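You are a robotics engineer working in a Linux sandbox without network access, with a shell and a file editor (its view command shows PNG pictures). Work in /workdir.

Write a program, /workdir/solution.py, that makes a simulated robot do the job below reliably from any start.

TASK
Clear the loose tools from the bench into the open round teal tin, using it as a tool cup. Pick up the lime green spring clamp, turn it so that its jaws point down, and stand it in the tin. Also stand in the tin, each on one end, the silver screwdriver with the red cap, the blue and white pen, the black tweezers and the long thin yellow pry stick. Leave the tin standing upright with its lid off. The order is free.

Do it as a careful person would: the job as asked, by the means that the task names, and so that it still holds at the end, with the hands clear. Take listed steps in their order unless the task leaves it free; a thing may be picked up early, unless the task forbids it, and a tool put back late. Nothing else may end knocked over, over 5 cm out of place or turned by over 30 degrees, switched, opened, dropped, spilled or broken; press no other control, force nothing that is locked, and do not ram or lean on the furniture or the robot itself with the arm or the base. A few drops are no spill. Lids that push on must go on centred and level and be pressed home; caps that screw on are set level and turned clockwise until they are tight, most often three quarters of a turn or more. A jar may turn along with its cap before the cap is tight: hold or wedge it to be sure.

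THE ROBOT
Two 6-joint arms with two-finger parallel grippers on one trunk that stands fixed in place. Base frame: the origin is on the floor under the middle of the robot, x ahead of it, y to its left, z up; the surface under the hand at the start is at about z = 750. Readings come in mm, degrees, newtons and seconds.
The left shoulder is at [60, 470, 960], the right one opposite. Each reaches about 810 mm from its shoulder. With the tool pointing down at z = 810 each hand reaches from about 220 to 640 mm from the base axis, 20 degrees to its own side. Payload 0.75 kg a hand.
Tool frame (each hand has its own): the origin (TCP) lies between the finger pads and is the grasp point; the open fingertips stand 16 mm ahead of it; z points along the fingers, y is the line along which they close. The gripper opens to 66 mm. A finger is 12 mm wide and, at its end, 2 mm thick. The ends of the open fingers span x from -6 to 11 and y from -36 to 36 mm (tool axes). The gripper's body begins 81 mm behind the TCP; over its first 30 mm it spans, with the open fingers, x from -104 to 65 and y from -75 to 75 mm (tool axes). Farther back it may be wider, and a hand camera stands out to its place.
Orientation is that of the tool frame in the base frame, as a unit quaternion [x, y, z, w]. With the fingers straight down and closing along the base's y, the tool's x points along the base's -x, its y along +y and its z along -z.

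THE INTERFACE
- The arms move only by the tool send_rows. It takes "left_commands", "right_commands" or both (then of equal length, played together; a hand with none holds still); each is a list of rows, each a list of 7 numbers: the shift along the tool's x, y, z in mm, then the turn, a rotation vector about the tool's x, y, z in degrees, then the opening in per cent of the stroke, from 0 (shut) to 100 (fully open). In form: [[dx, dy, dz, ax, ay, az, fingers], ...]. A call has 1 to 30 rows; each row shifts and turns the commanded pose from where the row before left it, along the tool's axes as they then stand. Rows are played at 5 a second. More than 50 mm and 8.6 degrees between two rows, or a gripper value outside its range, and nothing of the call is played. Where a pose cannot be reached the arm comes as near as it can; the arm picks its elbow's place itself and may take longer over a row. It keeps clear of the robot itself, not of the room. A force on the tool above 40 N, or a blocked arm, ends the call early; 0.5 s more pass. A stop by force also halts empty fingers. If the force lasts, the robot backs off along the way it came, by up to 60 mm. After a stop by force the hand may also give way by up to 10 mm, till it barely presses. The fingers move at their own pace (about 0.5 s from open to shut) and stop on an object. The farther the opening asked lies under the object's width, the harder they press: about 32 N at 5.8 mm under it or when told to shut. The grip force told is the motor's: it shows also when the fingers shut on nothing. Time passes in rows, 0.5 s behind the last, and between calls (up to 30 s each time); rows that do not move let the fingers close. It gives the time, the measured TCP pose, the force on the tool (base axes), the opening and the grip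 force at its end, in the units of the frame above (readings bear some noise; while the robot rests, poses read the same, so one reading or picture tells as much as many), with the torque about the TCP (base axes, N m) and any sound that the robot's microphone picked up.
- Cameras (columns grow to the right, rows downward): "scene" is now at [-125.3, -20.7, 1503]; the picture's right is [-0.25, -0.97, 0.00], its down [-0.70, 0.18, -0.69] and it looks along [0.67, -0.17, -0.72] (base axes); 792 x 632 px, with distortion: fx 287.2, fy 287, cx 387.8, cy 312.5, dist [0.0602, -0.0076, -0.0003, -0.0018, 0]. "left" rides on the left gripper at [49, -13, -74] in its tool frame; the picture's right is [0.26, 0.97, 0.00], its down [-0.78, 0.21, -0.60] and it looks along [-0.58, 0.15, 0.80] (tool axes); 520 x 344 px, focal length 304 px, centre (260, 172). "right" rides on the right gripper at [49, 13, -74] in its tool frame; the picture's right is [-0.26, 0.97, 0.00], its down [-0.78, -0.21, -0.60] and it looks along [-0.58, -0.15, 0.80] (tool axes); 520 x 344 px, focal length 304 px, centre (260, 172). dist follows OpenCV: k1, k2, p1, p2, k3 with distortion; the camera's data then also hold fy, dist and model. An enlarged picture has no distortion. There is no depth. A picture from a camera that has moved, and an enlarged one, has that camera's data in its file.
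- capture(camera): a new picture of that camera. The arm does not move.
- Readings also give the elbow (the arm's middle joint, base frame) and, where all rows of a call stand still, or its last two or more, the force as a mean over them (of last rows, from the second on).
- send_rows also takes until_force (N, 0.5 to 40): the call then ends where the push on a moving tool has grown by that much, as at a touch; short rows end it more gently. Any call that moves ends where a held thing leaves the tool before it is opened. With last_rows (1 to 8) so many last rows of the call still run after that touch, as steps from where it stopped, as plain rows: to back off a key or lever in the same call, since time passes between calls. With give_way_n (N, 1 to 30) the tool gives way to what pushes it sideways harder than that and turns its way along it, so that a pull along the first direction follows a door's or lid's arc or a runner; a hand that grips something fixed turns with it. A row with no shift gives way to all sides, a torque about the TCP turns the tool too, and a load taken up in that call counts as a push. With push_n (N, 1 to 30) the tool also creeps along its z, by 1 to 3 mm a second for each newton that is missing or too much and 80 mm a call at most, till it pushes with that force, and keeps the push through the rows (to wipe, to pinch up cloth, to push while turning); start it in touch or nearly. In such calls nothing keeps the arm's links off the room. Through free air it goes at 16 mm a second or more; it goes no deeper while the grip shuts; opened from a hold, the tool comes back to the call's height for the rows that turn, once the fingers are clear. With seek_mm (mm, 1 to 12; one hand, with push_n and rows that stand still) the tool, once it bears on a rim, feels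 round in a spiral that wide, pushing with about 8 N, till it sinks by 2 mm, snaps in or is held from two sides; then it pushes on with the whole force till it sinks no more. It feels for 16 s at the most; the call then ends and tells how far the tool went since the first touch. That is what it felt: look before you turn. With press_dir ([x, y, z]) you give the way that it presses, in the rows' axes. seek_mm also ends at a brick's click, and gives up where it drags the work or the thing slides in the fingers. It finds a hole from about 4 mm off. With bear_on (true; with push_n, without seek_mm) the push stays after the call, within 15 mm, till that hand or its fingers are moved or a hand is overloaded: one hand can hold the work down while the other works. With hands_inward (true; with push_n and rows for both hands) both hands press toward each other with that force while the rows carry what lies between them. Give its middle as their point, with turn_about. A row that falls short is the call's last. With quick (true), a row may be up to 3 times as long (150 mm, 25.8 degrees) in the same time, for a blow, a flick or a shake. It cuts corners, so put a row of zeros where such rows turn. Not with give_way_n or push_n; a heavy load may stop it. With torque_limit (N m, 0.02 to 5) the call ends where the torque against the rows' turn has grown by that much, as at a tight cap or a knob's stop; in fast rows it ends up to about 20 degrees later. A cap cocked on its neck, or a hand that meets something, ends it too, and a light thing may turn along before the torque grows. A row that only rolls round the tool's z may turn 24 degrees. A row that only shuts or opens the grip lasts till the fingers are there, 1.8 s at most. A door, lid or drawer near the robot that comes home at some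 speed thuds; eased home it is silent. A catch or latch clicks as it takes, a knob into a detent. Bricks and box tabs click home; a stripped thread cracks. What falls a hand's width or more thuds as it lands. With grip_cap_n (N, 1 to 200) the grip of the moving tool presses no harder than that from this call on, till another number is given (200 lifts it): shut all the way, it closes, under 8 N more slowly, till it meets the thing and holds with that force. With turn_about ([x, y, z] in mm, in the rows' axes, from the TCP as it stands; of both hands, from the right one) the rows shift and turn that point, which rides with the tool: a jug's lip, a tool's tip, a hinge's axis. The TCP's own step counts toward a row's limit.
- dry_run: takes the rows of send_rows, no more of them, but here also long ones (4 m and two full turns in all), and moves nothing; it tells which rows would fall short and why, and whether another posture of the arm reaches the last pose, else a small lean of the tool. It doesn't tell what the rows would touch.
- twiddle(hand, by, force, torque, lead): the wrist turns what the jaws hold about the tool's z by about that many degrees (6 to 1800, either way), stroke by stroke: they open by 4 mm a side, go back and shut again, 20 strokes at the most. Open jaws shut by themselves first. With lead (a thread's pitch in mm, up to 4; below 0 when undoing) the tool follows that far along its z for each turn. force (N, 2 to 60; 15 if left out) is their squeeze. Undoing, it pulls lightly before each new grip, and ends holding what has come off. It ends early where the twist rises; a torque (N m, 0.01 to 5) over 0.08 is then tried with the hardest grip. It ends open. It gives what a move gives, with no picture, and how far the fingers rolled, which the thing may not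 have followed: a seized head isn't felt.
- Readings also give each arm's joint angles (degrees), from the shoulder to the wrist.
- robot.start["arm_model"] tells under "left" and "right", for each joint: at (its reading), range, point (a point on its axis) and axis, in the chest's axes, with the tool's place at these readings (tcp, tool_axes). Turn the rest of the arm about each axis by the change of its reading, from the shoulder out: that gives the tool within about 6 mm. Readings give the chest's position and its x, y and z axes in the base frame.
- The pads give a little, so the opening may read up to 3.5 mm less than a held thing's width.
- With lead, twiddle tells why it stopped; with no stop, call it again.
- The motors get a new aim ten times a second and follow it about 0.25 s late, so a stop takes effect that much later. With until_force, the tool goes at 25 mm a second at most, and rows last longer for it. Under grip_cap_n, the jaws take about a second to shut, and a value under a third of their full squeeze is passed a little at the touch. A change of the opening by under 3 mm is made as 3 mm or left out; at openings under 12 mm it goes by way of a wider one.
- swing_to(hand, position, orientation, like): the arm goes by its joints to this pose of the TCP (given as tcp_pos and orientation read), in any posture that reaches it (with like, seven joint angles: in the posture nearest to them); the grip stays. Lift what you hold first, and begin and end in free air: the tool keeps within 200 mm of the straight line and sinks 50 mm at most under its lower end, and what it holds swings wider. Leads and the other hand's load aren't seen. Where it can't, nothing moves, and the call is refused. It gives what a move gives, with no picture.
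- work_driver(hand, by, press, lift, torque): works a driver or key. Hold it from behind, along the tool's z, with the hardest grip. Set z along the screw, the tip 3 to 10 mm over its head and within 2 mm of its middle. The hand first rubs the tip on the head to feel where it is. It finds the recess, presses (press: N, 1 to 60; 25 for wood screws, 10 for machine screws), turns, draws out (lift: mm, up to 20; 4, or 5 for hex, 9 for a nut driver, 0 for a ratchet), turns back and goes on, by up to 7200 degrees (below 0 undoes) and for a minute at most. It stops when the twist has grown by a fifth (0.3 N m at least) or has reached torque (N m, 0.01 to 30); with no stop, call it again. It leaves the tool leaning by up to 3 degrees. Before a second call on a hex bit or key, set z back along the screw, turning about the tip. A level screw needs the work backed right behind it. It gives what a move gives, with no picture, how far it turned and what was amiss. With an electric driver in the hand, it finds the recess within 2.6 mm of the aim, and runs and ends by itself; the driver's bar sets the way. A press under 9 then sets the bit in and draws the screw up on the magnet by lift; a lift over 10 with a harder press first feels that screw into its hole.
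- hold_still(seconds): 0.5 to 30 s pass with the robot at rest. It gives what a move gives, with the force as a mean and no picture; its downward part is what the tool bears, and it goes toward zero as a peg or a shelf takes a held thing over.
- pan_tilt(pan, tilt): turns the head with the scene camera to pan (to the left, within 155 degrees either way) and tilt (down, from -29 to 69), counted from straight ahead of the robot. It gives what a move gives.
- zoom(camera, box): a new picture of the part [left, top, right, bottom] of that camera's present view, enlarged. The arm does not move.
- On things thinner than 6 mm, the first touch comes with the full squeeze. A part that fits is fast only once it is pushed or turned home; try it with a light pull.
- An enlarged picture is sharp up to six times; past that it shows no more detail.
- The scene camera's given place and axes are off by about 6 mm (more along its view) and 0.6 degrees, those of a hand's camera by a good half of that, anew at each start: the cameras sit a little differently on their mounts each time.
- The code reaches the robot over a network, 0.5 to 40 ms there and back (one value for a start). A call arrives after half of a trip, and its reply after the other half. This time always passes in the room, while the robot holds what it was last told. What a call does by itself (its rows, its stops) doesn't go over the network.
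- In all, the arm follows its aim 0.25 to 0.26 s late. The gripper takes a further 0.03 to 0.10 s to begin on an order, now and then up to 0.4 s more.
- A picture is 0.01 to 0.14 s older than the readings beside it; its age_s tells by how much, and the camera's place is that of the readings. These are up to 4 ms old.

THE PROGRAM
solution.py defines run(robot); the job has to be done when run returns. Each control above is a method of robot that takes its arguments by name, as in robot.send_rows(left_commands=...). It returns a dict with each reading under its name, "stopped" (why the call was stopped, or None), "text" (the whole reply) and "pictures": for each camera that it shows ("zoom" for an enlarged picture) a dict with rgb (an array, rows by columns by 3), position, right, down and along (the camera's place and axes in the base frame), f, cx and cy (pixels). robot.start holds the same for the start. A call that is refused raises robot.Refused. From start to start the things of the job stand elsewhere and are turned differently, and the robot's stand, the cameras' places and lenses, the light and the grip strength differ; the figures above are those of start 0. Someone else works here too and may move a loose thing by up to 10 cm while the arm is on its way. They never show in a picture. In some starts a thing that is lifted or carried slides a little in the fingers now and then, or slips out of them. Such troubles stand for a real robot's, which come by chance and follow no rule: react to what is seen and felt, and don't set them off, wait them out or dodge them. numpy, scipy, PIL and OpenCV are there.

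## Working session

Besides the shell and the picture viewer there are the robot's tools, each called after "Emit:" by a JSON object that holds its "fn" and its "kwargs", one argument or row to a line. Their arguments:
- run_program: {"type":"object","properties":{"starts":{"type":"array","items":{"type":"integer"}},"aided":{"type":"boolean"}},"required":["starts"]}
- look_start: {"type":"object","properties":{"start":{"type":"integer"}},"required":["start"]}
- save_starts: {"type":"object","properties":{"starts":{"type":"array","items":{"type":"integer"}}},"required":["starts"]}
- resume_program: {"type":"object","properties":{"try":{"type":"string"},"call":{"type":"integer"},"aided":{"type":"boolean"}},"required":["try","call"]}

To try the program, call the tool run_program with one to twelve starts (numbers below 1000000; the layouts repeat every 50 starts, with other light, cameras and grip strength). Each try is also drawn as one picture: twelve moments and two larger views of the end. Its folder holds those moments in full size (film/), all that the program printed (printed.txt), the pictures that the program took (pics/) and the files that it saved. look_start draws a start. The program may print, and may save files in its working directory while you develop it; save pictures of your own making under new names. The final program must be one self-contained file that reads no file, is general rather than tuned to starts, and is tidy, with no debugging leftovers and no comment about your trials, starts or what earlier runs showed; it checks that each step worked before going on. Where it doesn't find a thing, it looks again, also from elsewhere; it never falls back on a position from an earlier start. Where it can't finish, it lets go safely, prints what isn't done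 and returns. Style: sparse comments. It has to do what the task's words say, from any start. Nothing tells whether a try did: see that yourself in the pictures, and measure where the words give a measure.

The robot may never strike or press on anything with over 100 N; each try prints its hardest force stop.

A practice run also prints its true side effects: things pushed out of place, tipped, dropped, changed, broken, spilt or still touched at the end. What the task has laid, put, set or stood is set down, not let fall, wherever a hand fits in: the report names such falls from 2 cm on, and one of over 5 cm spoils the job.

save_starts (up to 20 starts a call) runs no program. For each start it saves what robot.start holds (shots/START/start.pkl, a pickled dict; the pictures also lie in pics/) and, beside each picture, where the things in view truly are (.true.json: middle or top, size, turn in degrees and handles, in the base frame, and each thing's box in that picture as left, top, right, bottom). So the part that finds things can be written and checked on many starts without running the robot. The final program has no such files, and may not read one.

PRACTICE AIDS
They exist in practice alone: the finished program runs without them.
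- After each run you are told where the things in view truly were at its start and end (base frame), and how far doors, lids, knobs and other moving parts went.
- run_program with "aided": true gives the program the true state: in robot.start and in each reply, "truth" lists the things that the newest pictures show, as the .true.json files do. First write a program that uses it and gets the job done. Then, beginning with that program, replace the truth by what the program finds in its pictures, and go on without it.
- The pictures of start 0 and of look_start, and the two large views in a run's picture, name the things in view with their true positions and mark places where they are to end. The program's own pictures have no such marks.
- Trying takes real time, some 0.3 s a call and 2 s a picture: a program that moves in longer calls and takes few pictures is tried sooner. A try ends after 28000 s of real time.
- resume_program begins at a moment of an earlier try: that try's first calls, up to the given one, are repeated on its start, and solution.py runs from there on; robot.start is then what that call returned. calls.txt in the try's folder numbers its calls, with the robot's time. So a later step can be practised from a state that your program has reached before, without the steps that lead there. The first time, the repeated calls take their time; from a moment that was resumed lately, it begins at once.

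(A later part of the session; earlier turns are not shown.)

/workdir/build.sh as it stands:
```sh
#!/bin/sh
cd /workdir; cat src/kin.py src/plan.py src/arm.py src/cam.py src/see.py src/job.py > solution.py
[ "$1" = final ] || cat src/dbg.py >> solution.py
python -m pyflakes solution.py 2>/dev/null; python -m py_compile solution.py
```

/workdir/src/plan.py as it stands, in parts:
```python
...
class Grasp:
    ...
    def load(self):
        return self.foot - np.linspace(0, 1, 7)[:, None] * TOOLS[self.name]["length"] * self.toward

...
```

```bash
cd /workdir && cat > t26.py <<'E'
import pickle,glob,numpy as np,re,os
NAMES = {'red capped screwdriver':'screwdriver','blue pen':'pen','black tweezers':'tweezers','yellow pry stick':'stick','lime spring clamp':'clamp','teal tin':'tin','teal tin lid':'lid'}
n=0
for d in sorted(glob.glob('runs/0*_start*')):
    if not os.path.exists(d+'/meta.pkl') or not os.path.exists(d+'/log.txt'): continue
    try: M=pickle.load(open(d+'/meta.pkl','rb'))
    except Exception: continue
    first={}
    for l in open(d+'/log.txt'):
        w=l.split()
        if len(w)>2 and w[1]=='PICK': first.setdefault(w[2],int(w[0]))
    pos={}; out=[]; n+=1
    for m in M:
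        if not isinstance(m,dict) or 'truth' not in m: continue
        for t in m['truth']:
            c=t.get('centre')
            if not c: continue
            k=NAMES.get(t['name'],t['name'])
            if any(s in k for s in ('leg','arm','swivel')): continue
            c=np.array(c)
            if k in pos and np.linalg.norm(c-pos[k])>12 and m['n']<=first.get(k,9999)+6: out.append('%s@%d(pick %s) %s'%(k,m['n'],first.get(k),(c-pos[k]).round()))
            pos[k]=c
    if out: print(d,out[:4])
print(n); 
E
python t26.py; grep -h SETBACK runs/0[12]*_start*/log.txt | cut -d' ' -f2- | sed 's/^[ 0-9]*//' | sort | uniq -c; grep -l "not in the fingers" runs/*/log.txt
```

```text
runs/010_start0 ['logic board@9(pick None) [  0. -75.   0.]', 'logic board@12(pick None) [ 0. 75.  0.]', 'logic board@12(pick None) [  0. -75.   0.]', 'logic board@15(pick None) [ 0. 75.  0.]']
runs/011_start1 ['logic board@8(pick None) [  0. -75.   0.]', 'logic board@11(pick None) [ 0. 75.  0.]', 'logic board@11(pick None) [  0. -75.   0.]', 'logic board@31(pick None) [ 0. 75.  0.]']
runs/011_start2 ['logic board@8(pick None) [  0. -75.   0.]', 'logic board@11(pick None) [ 0. 75.  0.]', 'logic board@11(pick None) [  0. -75.   0.]', 'logic board@42(pick None) [ 0. 75.  0.]']
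runs/011_start3 ['logic board@8(pick None) [  0. -75.   0.]', 'logic board@11(pick None) [ 0. 75.  0.]', 'logic board@11(pick None) [  0. -75.   0.]', 'logic board@355(pick None) [ 0. 75.  0.]']
runs/011_start4 ['logic board@8(pick None) [  0. -75.   0.]', 'logic board@11(pick None) [ 0. 75.  0.]', 'logic board@11(pick None) [  0. -75.   0.]', 'logic board@44(pick None) [ 0. 75.  0.]']
runs/011_start5 ['logic board@8(pick None) [  0. -75.   0.]', 'logic board@11(pick None) [ 0. 75.  0.]', 'logic board@11(pick None) [  0. -75.   0.]', 'logic board@14(pick None) [ 0. 75.  0.]']
runs/011_start6 ['logic board@283(pick None) [  0. -75.   0.]', 'logic board@283(pick None) [ 0. 75.  0.]', 'logic board@286(pick None) [  0. -75.   0.]', 'logic board@286(pick None) [ 0. 75.  0.]']
runs/012_start10 ['logic board@12(pick None) [  0. -75.   0.]', 'logic board@15(pick None) [ 0. 75.  0.]', 'logic board@15(pick None) [  0. -75.   0.]', 'logic board@51(pick None) [ 0. 75.  0.]']
runs/012_start11 ['logic board@8(pick None) [  0. -75.   0.]', 'logic board@11(pick None) [ 0. 75.  0.]', 'logic board@11(pick None) [  0. -75.   0.]', 'logic board@49(pick None) [ 0. 75.  0.]']
runs/012_start12 ['logic board@315(pick None) [  0. -75.   0.]', 'logic board@318(pick None) [ 0. 75.  0.]', 'logic board@318(pick None) [  0. -75.   0.]', 'logic board@348(pick None) [ 0. 75.  0.]']
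runs/012_start13 ['white film scrap@4(pick None) [25. -1.  0.]', 'white film scrap@5(pick None) [-25.   1.   0.]', 'white film scrap@5(pick None) [25. -1.  0.]', 'white film scrap@6(pick None) [-25.   1.   0.]']
runs/012_start14 ['logic board@8(pick None) [  0. -75.   0.]', 'logic board@11(pick None) [ 0. 75.  0.]', 'logic board@30(pick None) [  0. -75.   0.]', 'logic board@33(pick None) [ 0. 75.  0.]']
runs/012_start7 ['logic board@8(pick None) [  0. -75.   0.]', 'logic board@11(pick None) [ 0. 75.  0.]', 'logic board@11(pick None) [  0. -75.   0.]', 'logic board@14(pick None) [ 0. 75.  0.]']
runs/012_start8 ['logic board@8(pick None) [  0. -75.   0.]', 'logic board@11(pick None) [ 0. 75.  0.]', 'logic board@11(pick None) [  0. -75.   0.]', 'logic board@37(pick None) [ 0. 75.  0.]']
runs/012_start9 ['logic board@13(pick None) [ 0. 75.  0.]', 'logic board@16(pick None) [  0. -75.   0.]', 'logic board@23(pick None) [ 0. 75.  0.]', 'logic board@23(pick None) [  0. -75.   0.]']
runs/013_start9 ['logic board@13(pick None) [ 0. 75.  0.]', 'logic board@16(pick None) [  0. -75.   0.]', 'logic board@23(pick None) [ 0. 75.  0.]', 'logic board@23(pick None) [  0. -75.   0.]']
runs/017_start10 ['logic board@12(pick None) [  0. -75.   0.]', 'logic board@15(pick None) [ 0. 75.  0.]', 'logic board@15(pick None) [  0. -75.   0.]', 'logic board@49(pick None) [ 0. 75.  0.]']
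runs/017_start15 ['logic board@8(pick None) [  0. -75.   0.]', 'logic board@11(pick None) [ 0. 75.  0.]', 'logic board@11(pick None) [  0. -75.   0.]', 'logic board@14(pick None) [ 0. 75.  0.]']
runs/017_start16 ['logic board@201(pick None) [  0. -75.   0.]', 'logic board@202(pick None) [ 0. 75.  0.]', 'logic board@202(pick None) [  0. -75.   0.]', 'logic board@206(pick None) [ 0. 75.  0.]']
runs/017_start17 ['white film scrap@4(pick None) [25. -1.  0.]', 'white film scrap@5(pick None) [-25.   1.   0.]', 'white film scrap@5(pick None) [25. -1.  0.]', 'white film scrap@6(pick None) [-25.   1.   0.]']
runs/017_start18 ['logic board@13(pick None) [ 0. 75.  0.]', 'logic board@16(pick None) [  0. -75.   0.]', 'logic board@25(pick None) [ 0. 75.  0.]', 'logic board@25(pick None) [  0. -75.   0.]']
runs/017_start19 ['logic board@8(pick None) [  0. -75.   0.]', 'logic board@11(pick None) [ 0. 75.  0.]', 'logic board@11(pick None) [  0. -75.   0.]', 'logic board@38(pick None) [ 0. 75.  0.]']
runs/017_start3 ['logic board@8(pick None) [  0. -75.   0.]', 'logic board@11(pick None) [ 0. 75.  0.]', 'logic board@11(pick None) [  0. -75.   0.]', 'logic board@43(pick None) [ 0. 75.  0.]']
runs/017_start9 ['logic board@13(pick None) [ 0. 75.  0.]', 'logic board@16(pick None) [  0. -75.   0.]', 'logic board@23(pick None) [ 0. 75.  0.]', 'logic board@23(pick None) [  0. -75.   0.]']
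runs/018_start16 ['logic board@318(pick None) [  0. -75.   0.]', 'logic board@318(pick None) [ 0. 75.  0.]', 'logic board@321(pick None) [  0. -75.   0.]', 'logic board@321(pick None) [ 0. 75.  0.]']
runs/018_start18 ['logic board@13(pick None) [ 0. 75.  0.]', 'logic board@16(pick None) [  0. -75.   0.]', 'logic board@25(pick None) [ 0. 75.  0.]', 'logic board@25(pick None) [  0. -75.   0.]']
runs/018_start50 ['logic board@12(pick None) [  0. -75.   0.]', 'logic board@15(pick None) [ 0. 75.  0.]', 'logic board@15(pick None) [  0. -75.   0.]', 'logic board@45(pick None) [ 0. 75.  0.]']
runs/018_start51 ['logic board@8(pick None) [  0. -75.   0.]', 'logic board@11(pick None) [ 0. 75.  0.]', 'logic board@11(pick None) [  0. -75.   0.]', 'logic board@27(pick None) [ 0. 75.  0.]']
runs/018_start52 ['logic board@8(pick None) [  0. -75.   0.]', 'logic board@11(pick None) [ 0. 75.  0.]', 'logic board@11(pick None) [  0. -75.   0.]', 'logic board@40(pick None) [ 0. 75.  0.]']
runs/018_start53 ['logic board@8(pick None) [  0. -75.   0.]', 'logic board@11(pick None) [ 0. 75.  0.]', 'logic board@11(pick None) [  0. -75.   0.]', 'logic board@39(pick None) [ 0. 75.  0.]']
runs/018_start54 ['logic board@8(pick None) [  0. -75.   0.]', 'logic board@11(pick None) [ 0. 75.  0.]', 'logic board@11(pick None) [  0. -75.   0.]', 'logic board@14(pick None) [ 0. 75.  0.]']
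runs/018_start55 ['logic board@8(pick None) [  0. -75.   0.]', 'logic board@11(pick None) [ 0. 75.  0.]', 'logic board@11(pick None) [  0. -75.   0.]', 'logic board@40(pick None) [ 0. 75.  0.]']
runs/021_start16 ['logic board@188(pick None) [  0. -75.   0.]', 'logic board@191(pick None) [ 0. 75.  0.]', 'logic board@304(pick None) [  0. -75.   0.]', 'logic board@304(pick None) [ 0. 75.  0.]']
runs/021_start52 ['logic board@8(pick None) [  0. -75.   0.]', 'logic board@11(pick None) [ 0. 75.  0.]', 'logic board@11(pick None) [  0. -75.   0.]', 'logic board@14(pick None) [ 0. 75.  0.]']
runs/021_start54 ['logic board@8(pick None) [  0. -75.   0.]', 'logic board@11(pick None) [ 0. 75.  0.]', 'logic board@11(pick None) [  0. -75.   0.]', 'logic board@14(pick None) [ 0. 75.  0.]']
runs/021_start56 ['white film scrap@4(pick None) [25. -1.  0.]', 'white film scrap@5(pick None) [-25.   1.   0.]', 'white film scrap@5(pick None) [25. -1.  0.]', 'white film scrap@6(pick None) [-25.   1.   0.]']
runs/021_start57 ['logic board@8(pick None) [  0. -75.   0.]', 'logic board@11(pick None) [ 0. 75.  0.]', 'logic board@11(pick None) [  0. -75.   0.]', 'logic board@14(pick None) [ 0. 75.  0.]']
runs/021_start58 ['logic board@8(pick None) [  0. -75.   0.]', 'logic board@11(pick None) [ 0. 75.  0.]', 'logic board@11(pick None) [  0. -75.   0.]', 'logic board@37(pick None) [ 0. 75.  0.]']
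runs/021_start59 ['logic board@13(pick None) [ 0. 75.  0.]', 'logic board@16(pick None) [  0. -75.   0.]', 'logic board@23(pick None) [ 0. 75.  0.]', 'logic board@23(pick None) [  0. -75.   0.]']
runs/021_start60 ['logic board@9(pick None) [  0. -75.   0.]', 'logic board@12(pick None) [ 0. 75.  0.]', 'logic board@15(pick None) [  0. -75.   0.]', 'logic board@18(pick None) [ 0. 75.  0.]']
runs/023_start59 ['screwdriver@14(pick None) [ 1.  7. 12.]', 'screwdriver@17(pick None) [-5. 24. -8.]', 'screwdriver@20(pick None) [ -3.  12. -34.]']
runs/024_start59 ['logic board@13(pick None) [ 0. 75.  0.]', 'logic board@16(pick None) [  0. -75.   0.]', 'logic board@23(pick None) [ 0. 75.  0.]', 'logic board@23(pick None) [  0. -75.   0.]']
runs/024_start61 ['logic board@8(pick None) [  0. -75.   0.]', 'logic board@11(pick None) [ 0. 75.  0.]', 'logic board@11(pick None) [  0. -75.   0.]', 'logic board@14(pick None) [ 0. 75.  0.]']
runs/024_start62 ['logic board@319(pick None) [  0. -75.   0.]', 'logic board@322(pick None) [ 0. 75.  0.]', 'logic board@322(pick None) [  0. -75.   0.]', 'logic board@325(pick None) [ 0. 75.  0.]']
runs/024_start63 ['logic board@8(pick None) [  0. -75.   0.]', 'logic board@11(pick None) [ 0. 75.  0.]', 'logic board@11(pick None) [  0. -75.   0.]', 'logic board@14(pick None) [ 0. 75.  0.]']
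runs/024_start64 ['logic board@8(pick None) [  0. -75.   0.]', 'logic board@11(pick None) [ 0. 75.  0.]', 'logic board@27(pick None) [  0. -75.   0.]', 'logic board@30(pick None) [ 0. 75.  0.]']
runs/024_start65 ['logic board@8(pick None) [  0. -75.   0.]', 'logic board@11(pick None) [ 0. 75.  0.]', 'logic board@11(pick None) [  0. -75.   0.]', 'logic board@14(pick None) [ 0. 75.  0.]']
runs/024_start66 ['logic board@126(pick None) [  0. -75.   0.]', 'logic board@127(pick None) [ 0. 75.  0.]', 'logic board@127(pick None) [  0. -75.   0.]', 'logic board@130(pick None) [ 0. 75.  0.]']
runs/024_start67 ['logic board@8(pick None) [  0. -75.   0.]', 'logic board@11(pick None) [ 0. 75.  0.]', 'logic board@11(pick None) [  0. -75.   0.]', 'logic board@14(pick None) [ 0. 75.  0.]']
runs/025_start14 ['logic board@8(pick None) [  0. -75.   0.]', 'logic board@11(pick None) [ 0. 75.  0.]', 'logic board@11(pick None) [  0. -75.   0.]', 'logic board@24(pick None) [ 0. 75.  0.]']
runs/025_start20 ['white film scrap@4(pick None) [24. -1.  0.]', 'white film scrap@5(pick None) [-24.   1.   0.]', 'white film scrap@5(pick None) [24. -1.  0.]', 'white film scrap@6(pick None) [-24.   1.   0.]']
runs/025_start21 ['logic board@100(pick None) [  0. -75.   0.]', 'logic board@101(pick None) [ 0. 75.  0.]', 'logic board@101(pick None) [  0. -75.   0.]', 'logic board@159(pick None) [ 0. 75.  0.]']
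runs/025_start22 ['logic board@8(pick None) [  0. -75.   0.]', 'logic board@11(pick None) [ 0. 75.  0.]', 'logic board@11(pick None) [  0. -75.   0.]', 'logic board@14(pick None) [ 0. 75.  0.]']
runs/025_start23 ['logic board@39(pick None) [  0. -75.   0.]', 'logic board@42(pick None) [ 0. 75.  0.]', 'logic board@42(pick None) [  0. -75.   0.]', 'logic board@57(pick None) [ 0. 75.  0.]']
runs/025_start24 ['logic board@8(pick None) [  0. -75.   0.]', 'logic board@11(pick None) [ 0. 75.  0.]', 'logic board@11(pick None) [  0. -75.   0.]', 'white film scrap@178(pick None) [25. -1.  0.]']
runs/025_start25 ['logic board@8(pick None) [  0. -75.   0.]', 'logic board@11(pick None) [ 0. 75.  0.]', 'logic board@11(pick None) [  0. -75.   0.]', 'logic board@28(pick None) [ 0. 75.  0.]']
runs/025_start64 ['logic board@8(pick None) [  0. -75.   0.]', 'logic board@11(pick None) [ 0. 75.  0.]', 'logic board@11(pick None) [  0. -75.   0.]', 'logic board@14(pick None) [ 0. 75.  0.]']
runs/026_start25 ['screwdriver@14(pick None) [-1.  5. 11.]', 'screwdriver@17(pick None) [-19.   8. -27.]']
runs/027_start25 ['screwdriver@9(pick None) [14.  5. -9.]']
runs/028_start14 ['logic board@8(pick None) [  0. -75.   0.]', 'logic board@11(pick None) [ 0. 75.  0.]', 'logic board@11(pick None) [  0. -75.   0.]', 'logic board@38(pick None) [ 0. 75.  0.]']
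runs/028_start20 ['white film scrap@4(pick None) [24. -1.  0.]', 'white film scrap@5(pick None) [-24.   1.   0.]', 'white film scrap@5(pick None) [24. -1.  0.]', 'white film scrap@6(pick None) [-24.   1.   0.]']
runs/028_start25 ['logic board@8(pick None) [  0. -75.   0.]', 'logic board@11(pick None) [ 0. 75.  0.]', 'logic board@11(pick None) [  0. -75.   0.]', 'logic board@28(pick None) [ 0. 75.  0.]']
runs/028_start64 ['logic board@8(pick None) [  0. -75.   0.]', 'logic board@14(pick None) [ 0. 75.  0.]', 'logic board@14(pick None) [  0. -75.   0.]', 'logic board@17(pick None) [ 0. 75.  0.]']
runs/029_start26 ['white film scrap@4(pick None) [25. -1.  0.]', 'white film scrap@5(pick None) [-25.   1.   0.]', 'white film scrap@5(pick None) [25. -1.  0.]', 'white film scrap@6(pick None) [-25.   1.   0.]']
runs/029_start27 ['white film scrap@4(pick None) [25. -1.  0.]', 'white film scrap@5(pick None) [-25.   1.   0.]', 'white film scrap@5(pick None) [25. -1.  0.]', 'white film scrap@6(pick None) [-25.   1.   0.]']
runs/029_start28 ['logic board@337(pick None) [  0. -75.   0.]', 'logic board@340(pick None) [ 0. 75.  0.]', 'logic board@340(pick None) [  0. -75.   0.]']
runs/029_start29 ['logic board@136(pick None) [  0. -75.   0.]', 'logic board@138(pick None) [ 0. 75.  0.]', 'logic board@207(pick None) [  0. -75.   0.]', 'logic board@209(pick None) [ 0. 75.  0.]']
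runs/029_start30 ['logic board@9(pick None) [  0. -75.   0.]', 'logic board@12(pick None) [ 0. 75.  0.]', 'logic board@12(pick None) [  0. -75.   0.]', 'logic board@15(pick None) [ 0. 75.  0.]']
runs/029_start31 ['logic board@183(pick None) [  0. -75.   0.]', 'logic board@183(pick None) [ 0. 75.  0.]', 'logic board@186(pick None) [  0. -75.   0.]', 'logic board@203(pick None) [ 0. 75.  0.]']
runs/029_start32 ['logic board@8(pick None) [  0. -75.   0.]', 'logic board@11(pick None) [ 0. 75.  0.]', 'logic board@11(pick None) [  0. -75.   0.]', 'logic board@187(pick None) [ 0. 75.  0.]']
runs/029_start33 ['logic board@8(pick None) [  0. -75.   0.]', 'logic board@11(pick None) [ 0. 75.  0.]', 'logic board@11(pick None) [  0. -75.   0.]', 'logic board@51(pick None) [ 0. 75.  0.]']
75
     32 SETBACK it is not in the fingers
     12 SETBACK it is not where it was
     15 SETBACK no hand can get at it
      4 SETBACK the hand is not over it
      8 SETBACK the tin is not in sight
runs/012_start10/log.txt
runs/012_start14/log.txt
runs/012_start9/log.txt
runs/021_start56/log.txt
runs/024_start64/log.txt
runs/025_start14/log.txt
runs/025_start20/log.txt
runs/025_start25/log.txt
runs/025_start64/log.txt
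```

```bash
cd /workdir && cp solution.py final_030.py && ./build.sh
```

```text
(no output)
```

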